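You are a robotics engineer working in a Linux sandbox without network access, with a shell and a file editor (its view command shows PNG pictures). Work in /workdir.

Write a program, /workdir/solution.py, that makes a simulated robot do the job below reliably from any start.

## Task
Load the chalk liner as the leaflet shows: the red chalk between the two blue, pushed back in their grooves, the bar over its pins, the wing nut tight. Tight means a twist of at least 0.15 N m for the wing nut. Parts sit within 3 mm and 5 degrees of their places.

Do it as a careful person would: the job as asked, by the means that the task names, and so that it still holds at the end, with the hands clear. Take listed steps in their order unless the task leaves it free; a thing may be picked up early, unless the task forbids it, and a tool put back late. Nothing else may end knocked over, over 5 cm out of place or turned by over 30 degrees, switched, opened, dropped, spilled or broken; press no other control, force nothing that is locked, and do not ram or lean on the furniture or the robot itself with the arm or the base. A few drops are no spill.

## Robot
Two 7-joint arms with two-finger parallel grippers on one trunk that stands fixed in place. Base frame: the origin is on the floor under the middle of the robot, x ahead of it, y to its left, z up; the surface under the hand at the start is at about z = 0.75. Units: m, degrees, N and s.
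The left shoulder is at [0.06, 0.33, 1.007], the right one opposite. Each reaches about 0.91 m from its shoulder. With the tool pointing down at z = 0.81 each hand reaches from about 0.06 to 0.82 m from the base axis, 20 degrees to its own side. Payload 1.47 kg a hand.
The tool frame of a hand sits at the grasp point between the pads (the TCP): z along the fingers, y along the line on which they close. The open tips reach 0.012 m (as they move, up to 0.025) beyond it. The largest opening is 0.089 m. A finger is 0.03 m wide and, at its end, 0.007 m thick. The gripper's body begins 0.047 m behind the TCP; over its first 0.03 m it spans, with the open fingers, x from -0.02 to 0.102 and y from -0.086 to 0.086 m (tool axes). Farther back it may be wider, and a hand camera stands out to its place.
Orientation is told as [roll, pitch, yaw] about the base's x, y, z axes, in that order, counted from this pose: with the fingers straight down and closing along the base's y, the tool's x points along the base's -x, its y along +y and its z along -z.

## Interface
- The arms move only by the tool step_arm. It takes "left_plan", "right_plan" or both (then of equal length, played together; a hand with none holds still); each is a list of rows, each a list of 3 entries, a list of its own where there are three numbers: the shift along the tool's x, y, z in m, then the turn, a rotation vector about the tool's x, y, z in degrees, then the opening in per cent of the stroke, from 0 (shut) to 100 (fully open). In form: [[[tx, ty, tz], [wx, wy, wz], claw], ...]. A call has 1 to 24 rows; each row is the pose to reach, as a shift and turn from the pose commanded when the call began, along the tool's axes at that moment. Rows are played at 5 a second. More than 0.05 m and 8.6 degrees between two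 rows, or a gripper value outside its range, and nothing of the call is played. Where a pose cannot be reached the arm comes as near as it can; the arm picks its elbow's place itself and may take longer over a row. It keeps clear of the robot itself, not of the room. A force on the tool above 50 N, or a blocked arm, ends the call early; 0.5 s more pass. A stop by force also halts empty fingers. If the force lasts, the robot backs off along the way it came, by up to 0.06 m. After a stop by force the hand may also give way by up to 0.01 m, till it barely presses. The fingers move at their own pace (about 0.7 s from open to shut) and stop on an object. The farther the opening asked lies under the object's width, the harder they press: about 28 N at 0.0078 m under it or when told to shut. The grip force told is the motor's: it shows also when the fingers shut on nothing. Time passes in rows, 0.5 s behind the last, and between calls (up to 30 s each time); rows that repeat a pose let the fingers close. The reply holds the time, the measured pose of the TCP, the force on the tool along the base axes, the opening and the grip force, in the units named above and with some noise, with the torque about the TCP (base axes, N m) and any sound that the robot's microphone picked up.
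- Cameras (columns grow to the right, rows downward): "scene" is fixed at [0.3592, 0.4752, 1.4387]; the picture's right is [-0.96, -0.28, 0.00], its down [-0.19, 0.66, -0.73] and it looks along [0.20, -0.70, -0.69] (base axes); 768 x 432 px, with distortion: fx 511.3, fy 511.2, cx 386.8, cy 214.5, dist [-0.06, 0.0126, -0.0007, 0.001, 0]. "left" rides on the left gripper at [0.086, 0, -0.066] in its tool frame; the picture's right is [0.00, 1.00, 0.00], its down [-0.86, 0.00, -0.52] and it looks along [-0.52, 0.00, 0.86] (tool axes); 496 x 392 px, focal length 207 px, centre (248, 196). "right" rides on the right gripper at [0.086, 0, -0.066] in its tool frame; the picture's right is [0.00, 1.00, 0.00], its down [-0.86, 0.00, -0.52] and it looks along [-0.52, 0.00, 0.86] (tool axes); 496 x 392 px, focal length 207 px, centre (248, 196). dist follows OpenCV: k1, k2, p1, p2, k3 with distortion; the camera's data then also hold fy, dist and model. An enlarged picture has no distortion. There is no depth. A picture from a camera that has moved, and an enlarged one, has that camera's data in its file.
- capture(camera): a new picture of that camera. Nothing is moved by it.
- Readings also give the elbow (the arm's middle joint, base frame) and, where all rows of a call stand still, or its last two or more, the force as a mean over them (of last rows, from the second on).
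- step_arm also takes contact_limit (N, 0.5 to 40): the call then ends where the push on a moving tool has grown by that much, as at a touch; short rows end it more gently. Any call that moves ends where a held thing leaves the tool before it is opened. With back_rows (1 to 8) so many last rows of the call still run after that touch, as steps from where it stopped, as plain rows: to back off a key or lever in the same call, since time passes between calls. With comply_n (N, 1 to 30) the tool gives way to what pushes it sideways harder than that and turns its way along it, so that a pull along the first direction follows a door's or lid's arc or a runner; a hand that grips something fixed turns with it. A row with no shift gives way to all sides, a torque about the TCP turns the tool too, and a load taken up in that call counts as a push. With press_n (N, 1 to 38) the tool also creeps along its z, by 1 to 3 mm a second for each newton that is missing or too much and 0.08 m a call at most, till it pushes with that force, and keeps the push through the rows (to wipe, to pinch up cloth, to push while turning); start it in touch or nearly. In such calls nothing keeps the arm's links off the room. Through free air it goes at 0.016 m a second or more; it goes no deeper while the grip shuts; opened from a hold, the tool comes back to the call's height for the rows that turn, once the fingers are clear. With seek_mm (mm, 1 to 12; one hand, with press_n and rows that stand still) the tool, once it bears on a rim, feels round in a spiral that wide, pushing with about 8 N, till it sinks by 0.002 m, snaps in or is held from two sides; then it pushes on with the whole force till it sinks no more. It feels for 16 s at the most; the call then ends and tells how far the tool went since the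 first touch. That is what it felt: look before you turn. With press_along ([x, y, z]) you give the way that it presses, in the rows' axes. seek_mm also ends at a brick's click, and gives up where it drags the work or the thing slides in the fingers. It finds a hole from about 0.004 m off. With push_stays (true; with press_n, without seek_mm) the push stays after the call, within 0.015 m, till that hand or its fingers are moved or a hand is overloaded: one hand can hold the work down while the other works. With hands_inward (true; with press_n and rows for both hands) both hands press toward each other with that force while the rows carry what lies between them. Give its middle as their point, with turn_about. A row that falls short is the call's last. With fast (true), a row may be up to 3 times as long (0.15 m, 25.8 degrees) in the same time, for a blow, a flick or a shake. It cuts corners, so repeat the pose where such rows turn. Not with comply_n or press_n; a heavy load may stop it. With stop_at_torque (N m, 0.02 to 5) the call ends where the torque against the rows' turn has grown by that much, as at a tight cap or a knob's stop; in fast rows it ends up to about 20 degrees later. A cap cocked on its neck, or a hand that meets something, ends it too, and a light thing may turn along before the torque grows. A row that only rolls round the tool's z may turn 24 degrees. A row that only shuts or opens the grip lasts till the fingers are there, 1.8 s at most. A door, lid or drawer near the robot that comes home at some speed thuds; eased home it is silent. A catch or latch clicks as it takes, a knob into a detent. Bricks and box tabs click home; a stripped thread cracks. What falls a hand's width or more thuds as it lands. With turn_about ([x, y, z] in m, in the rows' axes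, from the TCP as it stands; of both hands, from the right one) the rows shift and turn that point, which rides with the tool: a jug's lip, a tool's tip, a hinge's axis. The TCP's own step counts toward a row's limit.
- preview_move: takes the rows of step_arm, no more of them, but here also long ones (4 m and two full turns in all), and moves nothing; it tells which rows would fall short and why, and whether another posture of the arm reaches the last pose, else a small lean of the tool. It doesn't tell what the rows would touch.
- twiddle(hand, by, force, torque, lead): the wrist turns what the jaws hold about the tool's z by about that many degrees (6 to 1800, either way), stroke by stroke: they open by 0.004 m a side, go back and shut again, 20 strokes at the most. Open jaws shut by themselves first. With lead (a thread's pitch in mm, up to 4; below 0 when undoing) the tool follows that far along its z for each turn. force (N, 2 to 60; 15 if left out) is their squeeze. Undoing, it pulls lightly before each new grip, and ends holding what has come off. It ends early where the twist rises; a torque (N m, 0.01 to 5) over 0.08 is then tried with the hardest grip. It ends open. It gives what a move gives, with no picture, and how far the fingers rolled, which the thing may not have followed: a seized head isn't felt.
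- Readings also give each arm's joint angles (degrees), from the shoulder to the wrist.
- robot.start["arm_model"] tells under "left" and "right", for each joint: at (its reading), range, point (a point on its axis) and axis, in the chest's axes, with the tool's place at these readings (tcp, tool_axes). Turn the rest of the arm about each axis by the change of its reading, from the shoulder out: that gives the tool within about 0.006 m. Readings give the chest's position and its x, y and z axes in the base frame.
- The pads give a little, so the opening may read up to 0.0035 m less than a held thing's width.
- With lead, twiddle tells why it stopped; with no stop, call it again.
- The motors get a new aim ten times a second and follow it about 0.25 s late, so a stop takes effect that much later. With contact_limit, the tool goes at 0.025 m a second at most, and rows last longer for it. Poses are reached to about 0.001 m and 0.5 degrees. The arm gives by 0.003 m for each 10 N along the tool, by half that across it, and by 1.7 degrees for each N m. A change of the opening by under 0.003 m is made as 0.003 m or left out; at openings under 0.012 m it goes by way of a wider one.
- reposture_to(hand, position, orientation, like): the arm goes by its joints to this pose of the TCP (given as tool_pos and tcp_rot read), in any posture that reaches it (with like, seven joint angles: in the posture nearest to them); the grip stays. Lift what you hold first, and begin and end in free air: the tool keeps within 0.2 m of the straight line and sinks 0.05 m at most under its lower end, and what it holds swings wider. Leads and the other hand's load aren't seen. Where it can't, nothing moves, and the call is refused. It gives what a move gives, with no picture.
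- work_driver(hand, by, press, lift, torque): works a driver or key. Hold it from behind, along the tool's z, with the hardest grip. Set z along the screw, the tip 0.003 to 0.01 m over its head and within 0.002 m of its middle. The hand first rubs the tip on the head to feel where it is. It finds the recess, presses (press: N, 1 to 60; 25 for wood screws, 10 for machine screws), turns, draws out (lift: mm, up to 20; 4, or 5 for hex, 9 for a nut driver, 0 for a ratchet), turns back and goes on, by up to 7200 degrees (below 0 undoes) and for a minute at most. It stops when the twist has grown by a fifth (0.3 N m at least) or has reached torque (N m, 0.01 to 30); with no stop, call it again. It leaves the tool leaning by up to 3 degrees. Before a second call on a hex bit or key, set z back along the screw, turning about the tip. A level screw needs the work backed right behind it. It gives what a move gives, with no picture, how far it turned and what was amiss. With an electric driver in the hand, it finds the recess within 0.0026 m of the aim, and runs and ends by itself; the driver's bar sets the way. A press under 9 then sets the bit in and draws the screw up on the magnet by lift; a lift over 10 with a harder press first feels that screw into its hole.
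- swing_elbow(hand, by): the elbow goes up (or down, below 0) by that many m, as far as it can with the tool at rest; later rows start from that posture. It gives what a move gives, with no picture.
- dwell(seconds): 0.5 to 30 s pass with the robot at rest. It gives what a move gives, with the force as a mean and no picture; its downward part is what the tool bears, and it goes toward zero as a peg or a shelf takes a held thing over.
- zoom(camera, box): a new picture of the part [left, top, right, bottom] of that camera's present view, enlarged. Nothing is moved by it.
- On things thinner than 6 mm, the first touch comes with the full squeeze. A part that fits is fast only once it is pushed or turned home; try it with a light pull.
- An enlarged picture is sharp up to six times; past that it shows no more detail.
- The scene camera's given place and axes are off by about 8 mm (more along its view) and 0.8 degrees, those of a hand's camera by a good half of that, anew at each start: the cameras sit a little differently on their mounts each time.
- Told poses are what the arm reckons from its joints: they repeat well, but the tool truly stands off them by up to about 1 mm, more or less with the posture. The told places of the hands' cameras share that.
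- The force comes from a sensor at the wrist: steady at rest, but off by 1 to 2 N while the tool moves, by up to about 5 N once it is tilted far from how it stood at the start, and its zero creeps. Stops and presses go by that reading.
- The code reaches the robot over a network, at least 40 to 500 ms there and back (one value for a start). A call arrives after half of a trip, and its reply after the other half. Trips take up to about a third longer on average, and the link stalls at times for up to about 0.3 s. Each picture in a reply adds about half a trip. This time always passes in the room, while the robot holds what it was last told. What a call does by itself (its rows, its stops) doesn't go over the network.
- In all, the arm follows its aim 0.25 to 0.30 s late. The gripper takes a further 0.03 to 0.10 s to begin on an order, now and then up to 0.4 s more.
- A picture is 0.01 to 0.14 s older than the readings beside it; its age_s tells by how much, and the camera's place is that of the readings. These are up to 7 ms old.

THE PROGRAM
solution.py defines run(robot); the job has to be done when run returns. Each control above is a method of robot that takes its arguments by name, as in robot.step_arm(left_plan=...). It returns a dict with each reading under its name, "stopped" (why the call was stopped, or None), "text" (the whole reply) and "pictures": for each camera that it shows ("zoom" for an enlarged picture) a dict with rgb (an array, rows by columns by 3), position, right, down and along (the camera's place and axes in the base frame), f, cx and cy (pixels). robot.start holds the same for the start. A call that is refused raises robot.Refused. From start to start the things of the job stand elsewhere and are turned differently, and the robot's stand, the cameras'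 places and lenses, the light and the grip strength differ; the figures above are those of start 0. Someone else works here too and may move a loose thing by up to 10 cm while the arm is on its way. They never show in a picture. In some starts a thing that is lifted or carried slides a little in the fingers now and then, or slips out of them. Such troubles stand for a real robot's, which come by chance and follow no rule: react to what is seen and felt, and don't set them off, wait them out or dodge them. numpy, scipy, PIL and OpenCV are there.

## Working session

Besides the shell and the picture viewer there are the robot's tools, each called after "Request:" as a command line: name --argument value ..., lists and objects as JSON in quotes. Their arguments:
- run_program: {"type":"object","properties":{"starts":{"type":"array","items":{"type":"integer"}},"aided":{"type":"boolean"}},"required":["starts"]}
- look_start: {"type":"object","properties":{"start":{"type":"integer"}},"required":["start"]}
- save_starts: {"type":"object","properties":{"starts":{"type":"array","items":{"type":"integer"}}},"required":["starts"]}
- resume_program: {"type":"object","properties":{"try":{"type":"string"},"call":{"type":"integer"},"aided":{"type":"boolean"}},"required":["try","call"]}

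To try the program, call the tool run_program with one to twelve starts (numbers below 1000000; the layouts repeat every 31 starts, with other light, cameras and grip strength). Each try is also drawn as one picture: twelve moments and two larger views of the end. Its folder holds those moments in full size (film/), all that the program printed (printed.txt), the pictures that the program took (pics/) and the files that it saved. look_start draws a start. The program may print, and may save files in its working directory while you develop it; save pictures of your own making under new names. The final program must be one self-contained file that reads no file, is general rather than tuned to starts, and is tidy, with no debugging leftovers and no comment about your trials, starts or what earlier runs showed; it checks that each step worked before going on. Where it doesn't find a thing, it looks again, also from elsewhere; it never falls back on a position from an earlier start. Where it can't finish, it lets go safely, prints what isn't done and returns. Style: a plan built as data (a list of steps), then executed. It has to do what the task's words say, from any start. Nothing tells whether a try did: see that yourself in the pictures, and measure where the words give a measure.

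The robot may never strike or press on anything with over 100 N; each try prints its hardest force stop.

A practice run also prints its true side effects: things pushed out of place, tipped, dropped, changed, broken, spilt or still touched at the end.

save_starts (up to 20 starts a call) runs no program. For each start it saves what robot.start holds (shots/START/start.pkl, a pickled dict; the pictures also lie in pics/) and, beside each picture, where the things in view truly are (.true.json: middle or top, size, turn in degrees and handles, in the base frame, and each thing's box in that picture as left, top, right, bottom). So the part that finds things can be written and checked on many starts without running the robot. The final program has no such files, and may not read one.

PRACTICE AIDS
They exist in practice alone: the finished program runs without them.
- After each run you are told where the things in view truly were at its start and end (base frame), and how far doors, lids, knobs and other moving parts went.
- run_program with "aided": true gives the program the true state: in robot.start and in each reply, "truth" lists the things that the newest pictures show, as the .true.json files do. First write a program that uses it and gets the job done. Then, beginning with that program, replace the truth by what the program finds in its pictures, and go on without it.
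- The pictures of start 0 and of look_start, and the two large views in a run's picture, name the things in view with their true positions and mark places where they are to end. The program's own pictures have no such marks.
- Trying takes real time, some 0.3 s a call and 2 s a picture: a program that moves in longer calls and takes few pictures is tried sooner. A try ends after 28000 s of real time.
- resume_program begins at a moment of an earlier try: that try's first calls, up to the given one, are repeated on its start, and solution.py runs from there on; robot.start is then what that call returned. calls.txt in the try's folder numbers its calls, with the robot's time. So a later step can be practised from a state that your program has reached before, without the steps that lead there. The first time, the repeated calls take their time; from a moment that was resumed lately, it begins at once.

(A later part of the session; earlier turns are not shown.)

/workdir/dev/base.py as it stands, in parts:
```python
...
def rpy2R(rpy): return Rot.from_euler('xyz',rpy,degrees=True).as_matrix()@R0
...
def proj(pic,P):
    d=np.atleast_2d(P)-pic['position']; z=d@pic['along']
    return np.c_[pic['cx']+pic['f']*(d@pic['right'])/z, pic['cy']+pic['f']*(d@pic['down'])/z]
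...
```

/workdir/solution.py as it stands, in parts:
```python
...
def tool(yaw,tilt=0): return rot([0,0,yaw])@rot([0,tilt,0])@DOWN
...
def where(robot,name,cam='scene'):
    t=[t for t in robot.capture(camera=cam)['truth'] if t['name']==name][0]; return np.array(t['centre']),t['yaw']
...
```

View /workdir/pics/a.png

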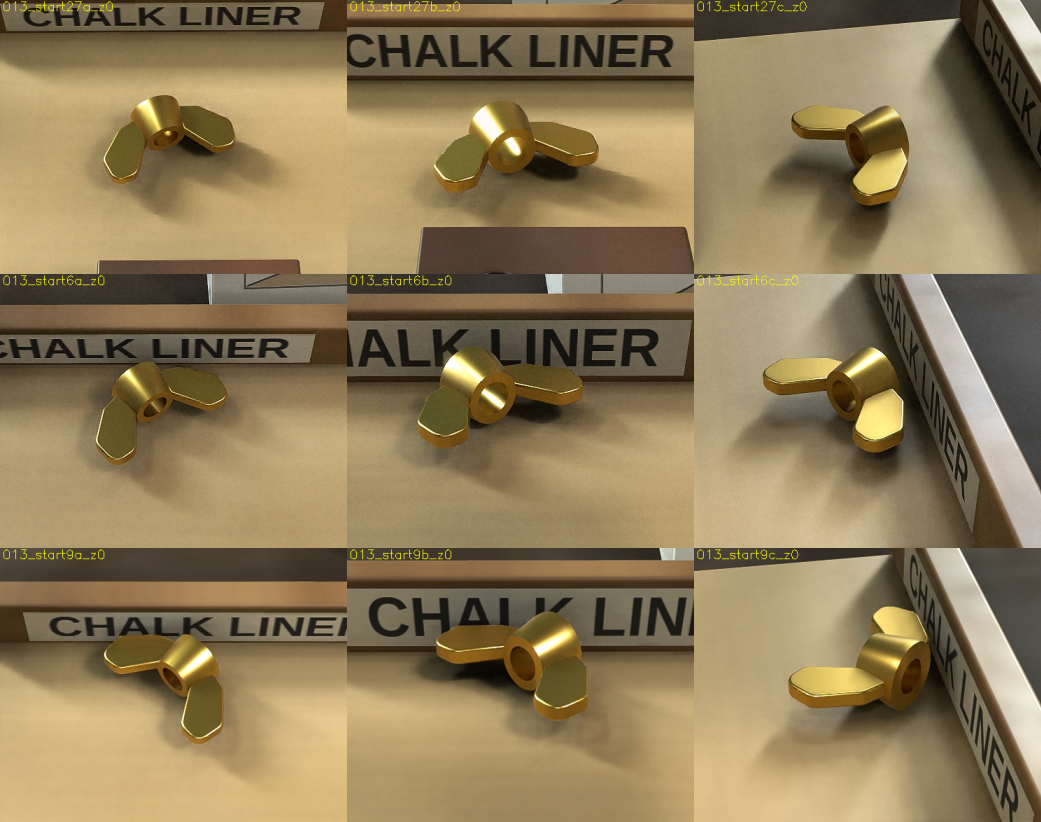

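```bash
cd /workdir; mkdir -p dev/src; python3 - <<'E'
import pickle,numpy as np,sys
sys.path.insert(0,'dev')
from base import *
np.set_printoptions(precision=5,suppress=True,linewidth=200)
A=[]
for s in range(31):
    st=pickle.load(open(f'shots/{s}/start.pkl','rb'))
    for h in ('left','right'):
        p=st['pictures'][h]; R=rpy2R(st[h+'_tcp_rot'])
        A.append(np.r_[R.T@(p['position']-st[h+'_tool_pos']),R.T@p['along'],R.T@p['right']])
A=np.array(A); print(A.mean(0),A.std(0), np.degrees(np.arctan2(-A[:,3],A[:,5])).mean())
m=st['arm_model']['left']; P=np.array(m['point']); ax=np.array(m['axis'])
print(np.linalg.norm(P[3]-P[1]),np.linalg.norm(P[4]-P[3]),(np.array(m['tcp'])-P[5])@np.array(m['tool_axes']).T)
E
cat > dev/src/a_geom.py <<'E'
"""Load the chalk liner: three chalks into their grooves, the bar over its pins, the wing nut tight.

The job is a list of steps (PLAN, at the end of this file).  Each step is a loop of look, act and
look again, so a part that was moved, slid in the fingers or fell is found anew and fetched.
Things are found by fitting the edges of their shapes to the hand cameras' pictures.
Units are metres, degrees and newtons; a pose is a 4 x 4 matrix in the base frame.
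"""
from collections import namedtuple
from itertools import product

import cv2
import numpy as np
from numpy.linalg import inv, norm
from scipy.ndimage import gaussian_filter1d
from scipy.optimize import least_squares
from scipy.spatial import ConvexHull
from scipy.spatial.transform import Rotation

MM = 0.001
X, Y, Z = np.eye(3)


class Setback(Exception):
    """An action did not work out; the step it belongs to looks again and starts over."""


# ---------------------------------------------------------------------------------- poses

def rot(vector):
    return Rotation.from_rotvec(np.asarray(vector, float), degrees=True).as_matrix()


def rotvec(matrix):
    return Rotation.from_matrix(matrix[:3, :3]).as_rotvec(degrees=True)


def frame(place=(0, 0, 0), axes=np.eye(3)):
    pose = np.eye(4)
    pose[:3, :3], pose[:3, 3] = axes, place
    return pose


def shift(x=0.0, y=0.0, z=0.0):
    return frame((x, y, z))


def turn(x=0.0, y=0.0, z=0.0):
    return frame(axes=rot((x, y, z)))


def apply(pose, points):
    return np.asarray(points) @ pose[:3, :3].T + pose[:3, 3]


def unit(vector):
    return vector / (norm(vector, axis=-1, keepdims=True) + 1e-12)


def wrap(angle, period=360.0):
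    return (angle + period / 2) % period - period / 2


def azimuth(vector):
    return float(np.degrees(np.arctan2(vector[1], vector[0])))


def angle_between(a, b):
    return float(np.degrees(np.arctan2(norm(np.cross(a, b)), a @ b)))


def swing(a, b):
    """The shortest turn (a rotation vector) from direction a to direction b."""
    return unit(np.cross(a, b)) * angle_between(a, b)


def raised(pose, height):
    return shift(z=height) @ pose


DOWN = turn(y=180)      # the tool with its fingers straight down, closing along y


def tool_pose(place, yaw):
    return frame(place) @ turn(z=yaw) @ DOWN


# --------------------------------------------------------------------------------- shapes

def box(xs, ys, zs):
    return np.array(list(product(xs, ys, zs)), float)


def prism(outline, zs):
    return np.array([(x, y, z) for x, y in outline for z in zs], float)


def ring(x, y, z, radius, count=24):
    a = np.arange(count) * 2 * np.pi / count
    return np.c_[x + radius * np.cos(a), y + radius * np.sin(a), np.full(count, z)]


def lathe(x, y, *profile):
    """A round body about an upright axis, from (radius, height) pairs."""
    return np.vstack([ring(x, y, z, radius) for radius, z in profile])


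def mirrored(outline):
    return list(outline) + [(-x, y) for x, y in outline]


class Shape:
    """A union of convex solids, each given by its corners in mm, with points along its edges.

    holes are (x, y, z, radius) of round openings in a face that looks along +z (or along -z
    where the radius is negative).
    """

    def __init__(self, solids, spacing=2.0, holes=()):
        self.corners = [np.asarray(solid, float) * MM for solid in solids]
        hulls = [ConvexHull(corners) for corners in self.corners]
        self.planes = [np.unique(hull.equations.round(7), axis=0) for hull in hulls]
        rows = [row for hull in hulls for row in self._edge_points(hull, spacing * MM)]
        for x, y, z, radius in holes:
            rim = ring(0, 0, 0, 1.0, 20)
            rows += [np.r_[(np.array([x, y, z]) + abs(radius) * r) * MM, np.cross(Z, r),
                           np.sign(radius) * Z, np.sign(radius) * Z, 1] for r in rim]
        rows = np.array(rows)
        at, one, other = rows[:, 0:3], rows[:, 6:9], rows[:, 9:12]
        aside = 0.2 * MM * (one - other)
        seam = (self.distance(at + aside) < -1e-5) | (self.distance(at - aside) < -1e-5)
        rows = rows[~seam & (self.distance(at) > -1e-5)]
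        self.at, self.along, self.one, self.other = np.split(rows[:, :12], 4, axis=1)
        self.sharp = rows[:, 12] > 0

    @staticmethod
    def _edge_points(hull, spacing):
        """Rows of: a point, the edge's direction, the two faces' normals, whether it is sharp."""
        for face, neighbours in enumerate(hull.neighbors):
            for k, neighbour in enumerate(neighbours):
                one, other = hull.equations[face, :3], hull.equations[neighbour, :3]
                if neighbour < face or one @ other > 0.9999:
                    continue
                a, b = hull.points[np.delete(hull.simplices[face], k)]
                count = max(1, round(norm(b - a) / spacing))
                for t in (np.arange(count) + 0.5) / count:
                    yield np.r_[a + (b - a) * t, unit(b - a), one, other, one @ other < 0.8]

    def distance(self, points):
        """A lower bound on each point's distance from the shape, negative inside."""
        return np.min([(points @ p[:, :3].T + p[:, 3]).max(axis=1) for p in self.planes], axis=0)

    def hides(self, eye, points):
        """Which of the points lie behind the shape as seen from eye."""
        hidden = np.zeros(len(points), bool)
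        for p in self.planes:
            start = p[:, :3] @ eye + p[:, 3] + 0.1 * MM
            rate = (points - eye) @ p[:, :3].T
            t = -start / np.where(np.abs(rate) < 1e-12, 1e-12, rate)
            enters = np.where(rate < 0, t, 0.0).max(axis=1)
            hidden |= enters < np.where(rate >= 0, t, 1.0).min(axis=1).clip(max=1.0)
        return hidden

    def edges_seen(self, eye):
        """Indices of the edge points that face eye, and which of them lie on an outline."""
        one = ((eye - self.at) * self.one).sum(axis=1) > 0
        other = ((eye - self.at) * self.other).sum(axis=1) > 0
        index = np.nonzero((one != other) | (self.sharp & one))[0]
        index = index[~self.hides(eye, self.at[index])]
        return index, (one != other)[index]


# The board's frame: the middle of the mat on the board's top, x toward the rim and the leaflet.
BOARD_THICKNESS = 12 * MM
MAT_HALF, MAT_TOP = np.array([65, 120]) * MM, 1 * MM
MAT = Shape([box((-65, 65), (-120, 120), (0.4, 1))], spacing=6)
BOARD = Shape(
    [box((-90, 130), (-275, 265), (-12, 0)), box((122, 130), (-275, 265), (0, 16)),
     box((-65, 65), (-120, 120), (0, 1))]
    + [box((-64, 66), (y - 4, y + 4), (0, 8)) for y in (-235, -185)]
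    + [box((x + side * 6, x + side * 8.5), (y - 4, y + 4), (8, 12))
       for x, y, side in product((-44, 1, 46), (-235, -185), (-1, 1))]
    + [box((x - 4, x + 4), (165, 225), (0, 8)) for x in (-35, 25)], spacing=8)
SURROUNDINGS = Shape(
    [box((-900, 900), (-900, 900), (-100, -12)),
     [(x, y, z) for x, z in ((135, -12), (330, 255), (330, -12)) for y in (-290, 290)]], spacing=500)

# The holder's frame: under the middle of its head's rear edge, y along the handle.
HOLDER_TOP, GROOVE_FLOOR, GROOVE_END, GROOVE_PITCH = 16 * MM, 10 * MM, -22 * MM, 35 * MM
STUD_Y, STUD_TOP, PIN_TOP = -13 * MM, 36 * MM, 31.5 * MM
HOLDER = Shape(
    [box((-50, 50), (-70, 0), (0, 10)), box((-50, 50), (-22, 0), (10, 16)),
     box((-48, 48), (-5, 0), (16, 20))]
    + [box(xs, (-70, -22), (10, 16)) for xs in ((-50, -40.3), (-29.7, -5.3), (5.3, 29.7), (40.3, 50))]
    + [prism(mirrored(outline), (0, 15)) for outline in (
        [(50, 0), (14, 7)], [(13, 7), (11.5, 38)],
        [(11.5, 38), (14.3, 90), (13.4, 96), (10.5, 101), (5.5, 104)])]
    + [lathe(x, -13, (2.5, 16), (2.5, 30.5), (1.6, 31.5)) for x in (-35, 35)]
    + [lathe(0, -13, (3, 16), (3, 35), (2.1, 36))], holes=[(0, 92, 16, 2.8)])

# A chalk's frame: its middle, x along it.
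CHALK_HALF, CHALK_RADIUS = 40 * MM, 5 * MM
CHALK = Shape([lathe(0, 0, (4.4, -40), (5, -39.3), (5, 39.3), (4.4, 40))[:, ::-1]])

# The bar's frame: its middle, x along it, the holes toward +y.
BAR_HALF, BAR_HOLES_Y = np.array([50, 22.5, 4]) * MM, 9.5 * MM
BAR = Shape([box((-50, 50), (-22.5, 22.5), (-4, 4))],
            holes=[(x, 9.5, 4, radius) for x, radius in ((-35, 3.1), (0, 3.6), (35, 3.1))])

# The nut's frame: the middle of its foot, z along its bore, x from wing to wing.
NUT_HUB, NUT_HEIGHT, NUT_RADIUS, WING_TIP = 9 * MM, 17.5 * MM, 6 * MM, np.array([17.4, 0, 10.5]) * MM
WING = [(5.2, 1.8), (11.3, 3.3), (17.4, 10.3), (16.8, 15.6), (15.2, 17.3), (11.6, 17.3), (4.6, 8.6)]
NUT = Shape([lathe(0, 0, (6.5, 0), (5.2, 9))]
            + [[(side * r, y, z) for r, z in WING for y in (-1.4, 1.4)] for side in (-1, 1)],
            spacing=1.0, holes=[(0, 0, 9, 3.2), (0, 0, 0, -3.2)])

# Where the parts belong, in the holder's frame.
CHALK_SEATS = [shift(x, GROOVE_END - CHALK_HALF, GROOVE_FLOOR + CHALK_RADIUS) @ turn(z=90)
               for x in (-GROOVE_PITCH, 0, GROOVE_PITCH)]
BAR_SEAT = shift(0, STUD_Y - BAR_HOLES_Y, GROOVE_FLOOR + 2 * CHALK_RADIUS + BAR_HALF[2])
NUT_SEAT = shift(0, STUD_Y, BAR_SEAT[2, 3] + BAR_HALF[2])

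# The gripper, in the tool's frame.
STROKE, FINGER_HALF = 88.8 * MM, 15.5 * MM
CAMERA = frame((0.0863, 0, -0.0665), rot((0, -31.15, 0)) @ rot((0, 0, 90)))


def tip_reach(opening):
    """How far the fingertips stand beyond the TCP; they swing on an arc as they open."""
    return float(np.interp(opening, np.array([0, 10, 20, 35, 50, 70, 89]) * MM,
                           np.array([24.2, 24.8, 24.9, 24.3, 22.7, 18.5, 13]) * MM))


def finger_boxes(opening):
    """The fingers and their links as boxes in mm."""
    gap, tip, half = opening / 2 / MM, tip_reach(opening) / MM, FINGER_HALF / MM
    return [box((-width, width), (side * (gap + inner), side * (gap + outer)), (tip - back, tip - front))
            for side in (-1, 1)
            for width, inner, outer, front, back in ((half, 0, 7.5, 0, 62), (half, 0, 14, 17, 62),
                                                     (18, 0, 22, 40, 72), (18, -4, 34, 55, 85))]
E
cat > dev/src/b_hand.py <<'E'


# --------------------------------------------------------------------------------- motion

class Hand:
    """One arm: its last readings, moves to poses in the base frame, and its camera."""

    def __init__(self, robot, side):
        self.robot, self.side = robot, side
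        self.sense = 1 if side == "right" else -1
        model = robot.start["arm_model"][side]
        points = np.array(model["point"])
        self.shoulder = points[0] + robot.start["chest position"]
        self.length = norm(points[3] - points[1]) + norm(points[4] - points[3])
        wrist = np.array(model["tool_axes"]) @ (np.array(model["tcp"]) - points[5])
        self.wrist_aside, self.wrist_back = norm(wrist[:2]), wrist[2]
        self.mount = None           # the camera's true pose in its told frame, once calibrated
        self.read(robot.start)
        self.asked = min(self.opening, STROKE)

    def read(self, reply):
        def reading(name):
            return reply[f"{self.side}_{name}"]
        axes = Rotation.from_euler("xyz", reading("tcp_rot"), degrees=True).as_matrix()
        self.pose = frame(reading("tool_pos"), axes) @ DOWN
        self.force = np.array(reply.get(f"{self.side}_mean force", reading("contact_force")))
        self.moment = np.array(reading("moment"))
        self.opening, self.squeeze = reading("width"), reading("gripper_force")
        self.wrist = self.sense * reading("joint angles")[6]
        self.stopped = reply["stopped"]

    @property
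    def place(self):
        return self.pose[:3, 3]

    def spare_reach(self, pose):
        """How much farther the arm could stretch at this pose of the tool."""
        way = pose[:3, :3].T @ (pose[:3, 3] - self.shoulder) - self.wrist_back * Z
        return self.length - np.hypot(norm(way[:2]) - self.wrist_aside, way[2])

    def wrist_at(self, pose):
        """Roughly the last joint's angle at this pose; it grows with a turn about the tool's z."""
        return -azimuth(pose[:3, :3].T @ (pose[:3, 3] - self.shoulder))

    def play(self, rows, **options):
        """Plays rows of (shift, turn) in the tool's axes; tells why it stopped early, if it did."""
        claw = float(np.clip(100 * self.asked / STROKE, 0, 100))
        plan = [[[float(v) for v in way], [float(v) for v in angle], claw] for way, angle in rows]
        try:
            self.read(self.robot.step_arm(**{f"{self.side}_plan": plan}, **options))
        except self.robot.Refused as refusal:
            raise Setback(f"a move was refused: {refusal}") from refusal
        return self.stopped

    def rest(self, rows=3, **options):
        return self.play([(np.zeros(3), np.zeros(3))] * rows, **options)

    def jaws(self, opening):
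        self.asked = opening
        self.rest(1)

    def spin(self, angle, step=20.0, **options):
        """Rolls the tool about its own z, which is clockwise from above when it points down."""
        count = int(np.ceil(abs(angle) / step))
        return self.play([(np.zeros(3), Z * angle * (k + 1) / count) for k in range(count)], **options)

    def move(self, goal, step=0.04, **options):
        """Goes straight to a pose, rolling the way round that keeps the wrist inside its range."""
        start, wrist = self.pose, self.wrist
        lean = swing(start[:3, 2], goal[:3, 2])
        roll = rotvec((rot(lean) @ start[:3, :3]).T @ goal[:3, :3])[2]
        way = goal[:3, 3] - start[:3, 3]

        def on_the_way(t, roll):
            return frame(start[:3, 3] + way * t, rot(lean * t) @ start[:3, :3] @ rot(Z * roll * t))

        wrist += wrap(self.wrist_at(on_the_way(1, 0)) - self.wrist_at(start))
        if abs(roll) > 10 or abs(wrist + roll) > 185:
            roll += 360 * round((self.wrist_at(goal) - wrist - roll) / 360)
        count = int(max(1, np.ceil(norm(way) / step), np.ceil(np.hypot(norm(lean), roll) / 8)))
        for part in np.array_split(np.arange(1, count + 1), int(np.ceil(count / 20))):
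            poses = [inv(self.pose) @ on_the_way(k / count, roll) for k in part]
            if self.play([(pose[:3, 3], rotvec(pose)) for pose in poses], **options):
                break
        return self.stopped

    def off(self, goal):
        """The distance and the angle between the tool and a pose."""
        return norm(goal[:3, 3] - self.place), norm(rotvec(inv(self.pose) @ goal))

    def go(self, goal, within=2 * MM, step=0.04):
        """A move through free air that has to arrive."""
        for attempt in range(3):
            if self.move(goal, step):
                raise Setback(f"the {self.side} hand was stopped: {self.stopped}")
            distance, angle = self.off(goal)
            if distance < within * (1 + attempt) and angle < 1 + attempt:
                return
        if distance > 4 * MM or angle > 3:
            raise Setback(f"the {self.side} hand falls short of its pose")

    def feel(self, goal, force, step=3 * MM):
        """Moves slowly toward a pose; tells whether something was touched on the way."""
        return bool(self.move(goal, step, contact_limit=force))

    def picture(self):
        return self._view(self.robot.capture(camera=self.side)["pictures"][self.side])

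    def close_up(self, points):
        """An enlarged picture that just holds these points."""
        whole = self.robot.start["pictures"][self.side]
        size = np.array(whole["rgb"].shape[1::-1], float)
        seen = apply(inv(self.pose @ CAMERA @ self.mount), points)
        pixels = seen[:, :2] / seen[:, 2:].clip(min=0.01) * whole["f"] + (whole["cx"], whole["cy"])
        low, high = pixels.min(axis=0).clip(0, size), pixels.max(axis=0).clip(0, size)
        half = size / 2 * np.clip(((high - low) / size).max(), 1 / 5.5, 1)
        middle = ((low + high) / 2).clip(half, size - half)
        corners = [int(round(v)) for v in (*(middle - half), *(middle + half))]
        return self._view(self.robot.zoom(camera=self.side, box=corners)["pictures"]["zoom"])

    def _view(self, picture):
        return View(picture, self.mount, self.opening)
E
cat > dev/src/c_view.py <<'E'


# -------------------------------------------------------------------------------- pictures

class View:
    """A picture with its camera; for a hand camera also the tool's pose and the fingers."""

    def __init__(self, picture, mount=None, opening=None):
        self.rgb = np.asarray(picture["rgb"], np.float32)
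        u, _, v = np.linalg.svd(np.c_[picture["right"], picture["down"], picture["along"]])
        self.told = frame(picture["position"], u @ v)
        self.pose = self.told if mount is None else self.told @ mount
        self.f, self.centre = picture["f"], np.array([picture["cx"], picture["cy"]]) - 0.5
        self.tool = self.told @ inv(CAMERA)
        self.fingers = [] if opening is None else [(Shape(finger_boxes(opening), 500), self.tool)]

    @property
    def eye(self):
        return self.pose[:3, 3]

    def project(self, points):
        seen = apply(inv(self.pose), points)
        return seen[..., :2] / seen[..., 2:].clip(min=1e-3) * self.f + self.centre

    def on_level(self, pixels, height):
        """Where the rays through these pixels meet a level plane."""
        rays = np.c_[(np.atleast_2d(pixels) - self.centre) / self.f, np.ones(len(np.atleast_2d(pixels)))]
        rays = rays @ self.pose[:3, :3].T
        return self.eye + rays * ((height - self.eye[2]) / rays[:, 2:].clip(max=-1e-3))

    def inside(self, pixels, margin=1.0):
        return ((pixels >= margin) & (pixels <= np.array(self.rgb.shape[1::-1]) - 1 - margin)).all(axis=-1)

    def sees(self, points, others=()):
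        """Which points are in the picture, and behind neither the fingers nor the other things."""
        seen = self.inside(self.project(points))
        for shape, pose in [*self.fingers, *others]:
            back = inv(pose)
            seen &= ~shape.hides(apply(back, self.eye), apply(back, points))
        return seen

    def sample(self, image, pixels):
        pixels = np.asarray(pixels, np.float32)
        return cv2.remap(image, pixels[..., 0], pixels[..., 1], cv2.INTER_LINEAR,
                         borderMode=cv2.BORDER_REPLICATE)

    def from_above(self, image, corner, counts, pitch, height):
        """The image laid flat on a level plane (rows along x), and where it is known."""
        x, y = np.meshgrid(*(corner[k] + np.arange(counts[k]) * pitch for k in (0, 1)), indexing="ij")
        pixels = self.project(np.stack([x, y, np.full_like(x, height)], axis=-1))
        clear = np.ones(self.rgb.shape[:2], np.float32)
        for shape, pose in self.fingers:
            for corners in shape.corners:
                outline = self.project(apply(pose, corners)).clip(-5000, 5000).astype(np.int32)
                cv2.fillConvexPoly(clear, cv2.convexHull(outline), 0)
        return self.sample(image, pixels), self.inside(pixels) & (self.sample(clear, pixels) > 0.99)


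def ramp(value, low, high):
    return np.clip((value - low) / (high - low), 0, 1).astype(np.float32)


def tint(rgb, one, other):
    """By how much one colour channel exceeds another, whatever the brightness."""
    return (rgb[..., one] - rgb[..., other]) / (rgb[..., one] + rgb[..., other] + 20)


def green(rgb):
    return ramp(tint(rgb, 1, 0), 0.0, 0.06) * ramp(tint(rgb, 1, 2), -0.06, -0.02)


def red(rgb):
    return ramp(tint(rgb, 0, 1), 0.20, 0.30) * ramp(tint(rgb, 1, 2), 0.22, 0.14) * ramp(rgb[..., 0], 50, 80)


def blue(rgb):
    return ramp(tint(rgb, 2, 0), 0.12, 0.24) * ramp(tint(rgb, 2, 1), 0.04, 0.10)


def brass(rgb):
    return ramp(tint(rgb, 1, 2), 0.26, 0.36) * ramp(tint(rgb, 0, 1), 0.26, 0.20)


# -------------------------------------------------------------------- fitting shapes' edges

Fit = namedtuple("Fit", "pose score count")
Edges = namedtuple("Edges", "points pixels normals slope scale offsets weights")
CONTRAST = np.array([[0.33, 0.33, 0.33], [1.0, -1.0, 0.0], [0.5, 0.5, -1.0]], np.float32).T
PEAKS = 4


def find_edges(view, shape, pose, reach, others=(), colour=None):
    """Looks across each of the shape's visible edge points for edges in the picture.

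    Gives up to PEAKS offsets (m) with weights for each point, and slope: how far the point moves
    across its edge for a shift in space.  With colour, an outline has to have that colour inside.
    """
    index, outline = shape.edges_seen(apply(inv(pose), view.eye))
    points = apply(pose, shape.at[index])
    seen = view.sees(points, others)
    index, outline, points = index[seen], outline[seen], points[seen]
    if not len(index):
        return None
    pixels = view.project(points)
    scale = norm(points - view.eye, axis=1) / view.f
    tangents = unit(view.project(points + 1e-4 * shape.along[index] @ pose[:3, :3].T) - pixels)
    normals = tangents[:, ::-1] * (1, -1)
    slope = np.stack([((view.project(points + 1e-5 * axis) - pixels) * normals).sum(axis=1)
                      for axis in np.eye(3)], axis=1) * scale[:, None] / 1e-5
    outward = (shape.one[index] + shape.other[index]) @ pose[:3, :3].T
    sign = np.where((slope * outward).sum(axis=1) < 0, -1.0, 1.0)[:, None]
    normals, slope = normals * sign, slope * sign

    span = int(np.clip(reach / np.median(scale), 2, 70)) + 4
    steps = np.arange(-span, span + 0.25, 0.5)
    lines = pixels[:, None] + normals[:, None] * steps[:, None]
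    profile = np.mean([view.sample(view.rgb, lines + side * tangents[:, None]) for side in (-1, 0, 1)], axis=0)
    change = 2 * norm(gaussian_filter1d(profile, 1.8, axis=1, order=1) @ CONTRAST, axis=2)
    strength = change / (gaussian_filter1d(profile.mean(axis=2), 4, axis=1) + 20)
    strength = strength ** 2 / (strength ** 2 + 0.04 ** 2)
    if colour is not None:
        within = gaussian_filter1d(colour(profile), 1.5, axis=1)
        drop = (np.roll(within, 5, axis=1) - np.roll(within, -5, axis=1)).clip(0, 1)
        strength *= np.where(outline[:, None], 0.3 + 0.7 * drop, 1.0)
    before, after = np.roll(change, 1, axis=1), np.roll(change, -1, axis=1)
    strength *= (change > before) & (change >= after) & (np.abs(steps) < span - 2) & view.inside(lines, 2)
    exact = steps + 0.25 * (before - after) / (before + after - 2 * change).clip(max=-1e-6)
    best = np.argsort(-strength * (1 - 0.3 * np.abs(steps) / span), axis=1)[:, :PEAKS]
    return Edges(points, pixels, normals, slope, scale,
                 np.take_along_axis(exact, best, 1) * scale[:, None], np.take_along_axis(strength, best, 1))


def agreement(edges, moved, width):
    """How well each peak matches its edge point after that has moved across by so much."""
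    width = np.maximum(width, 0.8 * edges.scale)[:, None]
    return edges.weights * np.exp(-0.5 * ((moved[..., None] - edges.offsets) / width) ** 2)


def fit(views, shape, pose, slack, others=(), colour=None, axes=np.eye(3), pivot=None, rounds=3):
    """Moves a shape till its edges lie on those in the pictures.

    slack holds how far off it may be: three shifts (mm) along and three turns about the axes.
    """
    slack = np.asarray(slack, float) * np.repeat([MM, np.pi / 180], 3)
    pivot = np.vstack(shape.corners).mean(axis=0) if pivot is None else pivot
    random, total = np.random.default_rng(0), np.zeros(6)
    score, count = 0.0, 0
    for stage in range(rounds):
        centre, spread = apply(pose, pivot), 0.3 ** stage
        radius = norm(shape.at - pivot, axis=1).max()
        reach = spread * (norm(slack[:3]) + 0.7 * radius * slack[3:].max()) + 0.7 * MM
        found = [find_edges(view, shape, pose, reach, others, colour) for view in views]
        found = [edges for edges in found if edges]
        if not found:
            return Fit(pose, 0.0, 0)
        edges = Edges(*(np.concatenate(field) for field in zip(*found)))
        effect = np.c_[edges.slope @ axes, np.cross(edges.points - centre, edges.slope) @ axes] * slack
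        width = max(0.12 * reach, 0.15 * MM)
        some = Edges(*(field[::1 + len(effect) // 300] for field in edges))
        trials = np.r_[np.zeros((1, 6)), random.uniform(-spread, spread, (500, 6))]
        merit = agreement(some, trials @ effect[::1 + len(effect) // 300].T, 1.5 * width).max(axis=2).sum(axis=1)
        results = [settle(edges, effect, trial, total, width) for trial in trials[np.argsort(-merit)[:4]]]
        score, step = max(results, key=lambda result: result[0])
        total, count = total + step, len(effect)
        step = step * slack
        pose = frame(centre + axes @ step[:3], rot(np.degrees(axes @ step[3:]))) @ frame(-centre) @ pose
    return Fit(pose, score, count)


def settle(edges, effect, step, total, width):
    """Reweighted least squares from one guess; gives the mean agreement and the step."""
    for narrowing in (1.5, 1.2, 1, 1, 0.8, 0.7, 0.6, 0.6):
        match = agreement(edges, effect @ step, width * narrowing)
        best = match.argmax(axis=1)[:, None]
        weight = np.take_along_axis(match, best, 1) / np.maximum(width, edges.scale)[:, None] ** 2
        target = np.take_along_axis(edges.offsets, best, 1)[:, 0]
        step = np.linalg.solve(effect.T @ (effect * weight) + 4 * np.eye(6),
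                               (effect * weight).T @ target - 4 * total)
    return float(agreement(edges, effect @ step, max(width, 0.25 * MM)).max(axis=2).mean()), step


def best_matches(layers, draw, yaws, corner, pitch, count):
    """Slides a turned pattern over top-down layers; gives the best (score, x, y, yaw) apart."""
    best = np.full(layers[0].shape, -np.inf, np.float32)
    best_yaw = np.zeros_like(best)
    for yaw in yaws:
        score = sum(cv2.filter2D(layer, -1, pattern, borderType=cv2.BORDER_CONSTANT)
                    for layer, pattern in zip(layers, draw(yaw)))
        best_yaw[score > best] = yaw
        best = np.maximum(best, score)
    matches = []
    for _ in range(count):
        i, j = np.unravel_index(best.argmax(), best.shape)
        matches.append((float(best[i, j]), corner[0] + i * pitch, corner[1] + j * pitch, float(best_yaw[i, j])))
        cv2.circle(best, (int(j), int(i)), int(0.008 / pitch), -1e6, -1)
    return matches


def find_mat(views, height):
    """The green mat's pose, roughly: the best green rectangle of its size within reach."""
    corner, pitch, counts = (0.2, -0.6), 4 * MM, (200, 300)
    laid = [view.from_above(green(view.rgb), corner, counts, pitch, height) for view in views]
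    layer = sum((2 * image - 1) * known for image, known in laid) / np.maximum(sum(known * 1.0 for _, known in laid), 1)
    grid = np.stack(np.meshgrid(*[np.arange(-42, 43) * pitch] * 2, indexing="ij"), axis=-1)

    def draw(yaw):
        out = (np.abs(grid @ rot(Z * yaw)[:2, :2]) - MAT_HALF).max(axis=-1)
        inner, outer = (out < 0) & (out > -0.016), (out > 0) & (out < 0.016)
        return [(inner / inner.sum() - outer / outer.sum()).astype(np.float32) / 2]

    score, x, y, yaw = best_matches([layer.astype(np.float32)], draw, range(-60, 61, 4), corner, pitch, 1)[0]
    return Fit(shift(x, y, height - MAT_TOP) @ turn(z=yaw), score, 0)


def calibrate(views, board):
    """The camera's true mounting and the board's pose, from several views of the mat's edges.

    The board's height is taken as known.  Also gives the edges' median miss in pixels.
    """
    def unpack(v):
        return (frame(v[:3] * MM, rot(v[3:6] / 10)),
                frame(board[:3, 3] + np.r_[v[6:8], 0] * MM, rot(Z * v[8] / 10) @ board[:3, :3]))

    def misses(v):
        mount, pose = unpack(v)
        rows = []
        for view, (points, pixels, normals) in zip(views, marks):
            view.pose = view.told @ mount
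            rows.append(((view.project(apply(pose, points)) - pixels) * normals).sum(axis=1))
        return np.concatenate(rows + [v[:6] * 0.05])

    marks = []
    for view in views:
        own = fit([view], MAT, board, (20, 20, 12, 1.5, 1.5, 5), colour=green, rounds=4)
        edges = find_edges(view, MAT, own.pose, 1 * MM, colour=green)
        if edges is None or own.score < 0.25:
            marks.append((np.zeros((0, 3)), np.zeros((0, 2)), np.zeros((0, 2))))
            continue
        good = (edges.weights[:, 0] > 0.6) & (np.abs(edges.offsets[:, 0]) < 1.5 * edges.scale)
        pixels = edges.pixels + edges.normals * (edges.offsets[:, :1] / edges.scale[:, None])
        marks.append((apply(inv(own.pose), edges.points[good]), pixels[good], edges.normals[good]))
    if sum(len(points) > 30 for points, _, _ in marks) < 3:
        raise Setback("the mat is not seen well enough to calibrate the camera")
    result = least_squares(misses, np.zeros(9), loss="soft_l1", f_scale=0.5)
    return (*unpack(result.x), float(np.median(np.abs(misses(result.x)))))
E
cat > dev/collect.py <<'E'


import pickle
def run(robot):
    LOG=[]
    def log(tag,h,view_pic): LOG.append((tag,h.side,dict(pose=h.pose,w=h.opening),view_pic))
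    hands={s:Hand(robot,s) for s in ('left','right')}
    for h in hands.values():
        h.mount=np.eye(4)
        def v(pic,h=h): h.lastpic=pic; return View(pic,h.mount,h.opening)
        h._view=v
    P=robot.start['pictures']
    m=find_mat([View(P['scene']),View(P['left'],None,STROKE),View(P['right'],None,STROKE)],0.763); board=m.pose
    print('mat',m.score,board[:3,3].round(3))
    T={t['name']+str(i):t for i,t in enumerate(robot.start['truth'])}
    def park(h): h.go(tool_pose((0.36,-0.45*h.sense,1.0),-90*h.sense),within=0.01)
    def near(h,p,yaw,spare=0.015):
        p=np.array(p,float)
        while h.spare_reach(tool_pose(p,yaw))<spare: p[:2]+=0.005*unit((h.shoulder-p)[:2])
        return tool_pose(p,yaw)
    park(hands['left'])
    for side in ('right','left'):
        h=hands[side]
        c=board[:3,3]; az=azimuth(c-h.shoulder)
        g=near(h,c+[-0.02,0,0.17],az-h.sense*35)
        h.go(g,within=0.01)
        for k in range(4):
            if k: h.spin(h.sense*90)
            h.rest(2); h.picture(); log('cal%d'%k,h,h.lastpic)
        spot=apply(board,(-0.04,0.07,0))
        g=near(h,c+[-0.0,0,0.10],az-h.sense*270); h.go(g); h.rest(2); h.picture(); log('cal4',h,h.lastpic)
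        pts=apply(board,box((-0.06,0.06),(-0.08,0.03),(0,0.03))); h.close_up(pts); log('holder',h,h.lastpic)
        h.asked=0
        g=near(h,apply(board,(-0.15,0.0,0.06)),az-h.sense*180); h.go(g)
        h.feel(raised(g,-0.06),2,step=0.003); log('touch',h,None); print(side,'touch',h.place,h.wrist,h.wrist_at(h.pose))
        h.go(raised(g,0.04)); h.picture(); log('shut',h,h.lastpic)
        h.asked=0.05
        if side=='right':
            c2=apply(board,(0,-0.21,0.013)); h.go(near(h,c2+[0,-0.03,0.09],-90)); h.picture(); log('rack',h,h.lastpic)
            h.close_up(c2+box((-0.06,0.06),(-0.05,0.05),(0,))); log('rackz',h,h.lastpic)
        else:
            for name in ('clamp bar','wing nut'):
                c2=np.array([t for t in T.values() if t['name']==name][0]['centre']); r=0.06 if name[0]=='c' else 0.03
                for k,yaw in enumerate((90,180) if name[0]=='c' else (270,35)):
                    h.go(near(h,c2+[-0.02,0,0.10],yaw)); h.picture(); log(name[-3:]+str(k),h,h.lastpic)
                    h.close_up(c2+box((-r,r),(-r,r),(0,))); log(name[-3:]+str(k)+'z',h,h.lastpic)
        if side=='right': park(h)
    pickle.dump((LOG,robot.start['truth'],board),open('log.pkl','wb'))
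E
cat dev/src/[a-c]_*.py dev/collect.py > solution.py; python3 - <<'E'
import pickle,time,json
from solution import *
print(CAMERA.round(4), len(HOLDER.at),len(NUT.at),len(BAR.at),len(CHALK.at))
for s in range(31):
    P=pickle.load(open(f'shots/{s}/start.pkl','rb'))['pictures']; t=time.time()
    m=find_mat([View(P['scene']),View(P['left'],None,STROKE),View(P['right'],None,STROKE)],0.763)
    T=[t for t in json.load(open(f'shots/{s}/pics/000_scene.true.json'))['things'] if t['name']=='clamp bar'][0]
    print(s,round(m.score,2),((m.pose[:2,3]-np.array(T['centre'][:2])-(0.005,-0.195))*1000).round(),round(azimuth(m.pose[:,0])),end=' | ')
E
```

```text
[ 0.08648 -0.00003 -0.06638 -0.51707  0.00017  0.85595  0.00009  1.      -0.00014] [0.00031 0.0003  0.00016 0.00076 0.00097 0.00047 0.00109 0.      0.00095] 31.135891384417825
0.29764198292579624 0.35115657476402173 [-0.05685 -0.0504   0.24673]
[[ 0.     -0.8558 -0.5173  0.0863]
 [ 1.      0.      0.      0.    ]
 [ 0.     -0.5173  0.8558 -0.0665]
 [ 0.      0.      0.      1.    ]] 1746 472 364 1080
0 0.71 [ 1. -1.] 0 | 1 0.67 [-1.  1.] 0 | 2 0.51 [ -7. -15.] 0 | 3 0.46 [ 31. -37.] 0 | 4 0.63 [-3.  1.] 0 | 5 0.52 [-11.   9.] 0 | 6 0.47 [-3.  1.] 0 | 7 0.61 [-3.  1.] 0 | 8 0.59 [-5.  1.] 0 | 9 0.55 [-7. -9.] 0 | 10 0.72 [ 3. -1.] 0 | 11 0.54 [-11.  -3.] 0 | 12 0.42 [  9. -27.] 0 | 13 0.49 [ 1. -1.] 0 | 14 0.7 [-1.  5.] 0 | 15 0.43 [-27.  -9.] 0 | 16 0.49 [ 7. -1.] 0 | 17 0.65 [-5. -3.] 0 | 18 0.51 [ 3. -5.] 0 | 19 0.7 [-1. -3.] 0 | 20 0.49 [-5. -3.] 0 | 21 0.55 [-5.  5.] 0 | 22 0.63 [-9.  1.] 0 | 23 0.68 [1. 1.] 0 | 24 0.71 [ 5. -5.] 0 | 25 0.67 [ 5. -7.] 0 | 26 0.51 [ 1. -3.] 0 | 27 0.38 [ 5. -3.] 0 | 28 0.55 [ -3. -11.] 0 | 29 0.32 [-5. -1.] 0 | 30 0.54 [ 3. -3.] 0 | 
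```

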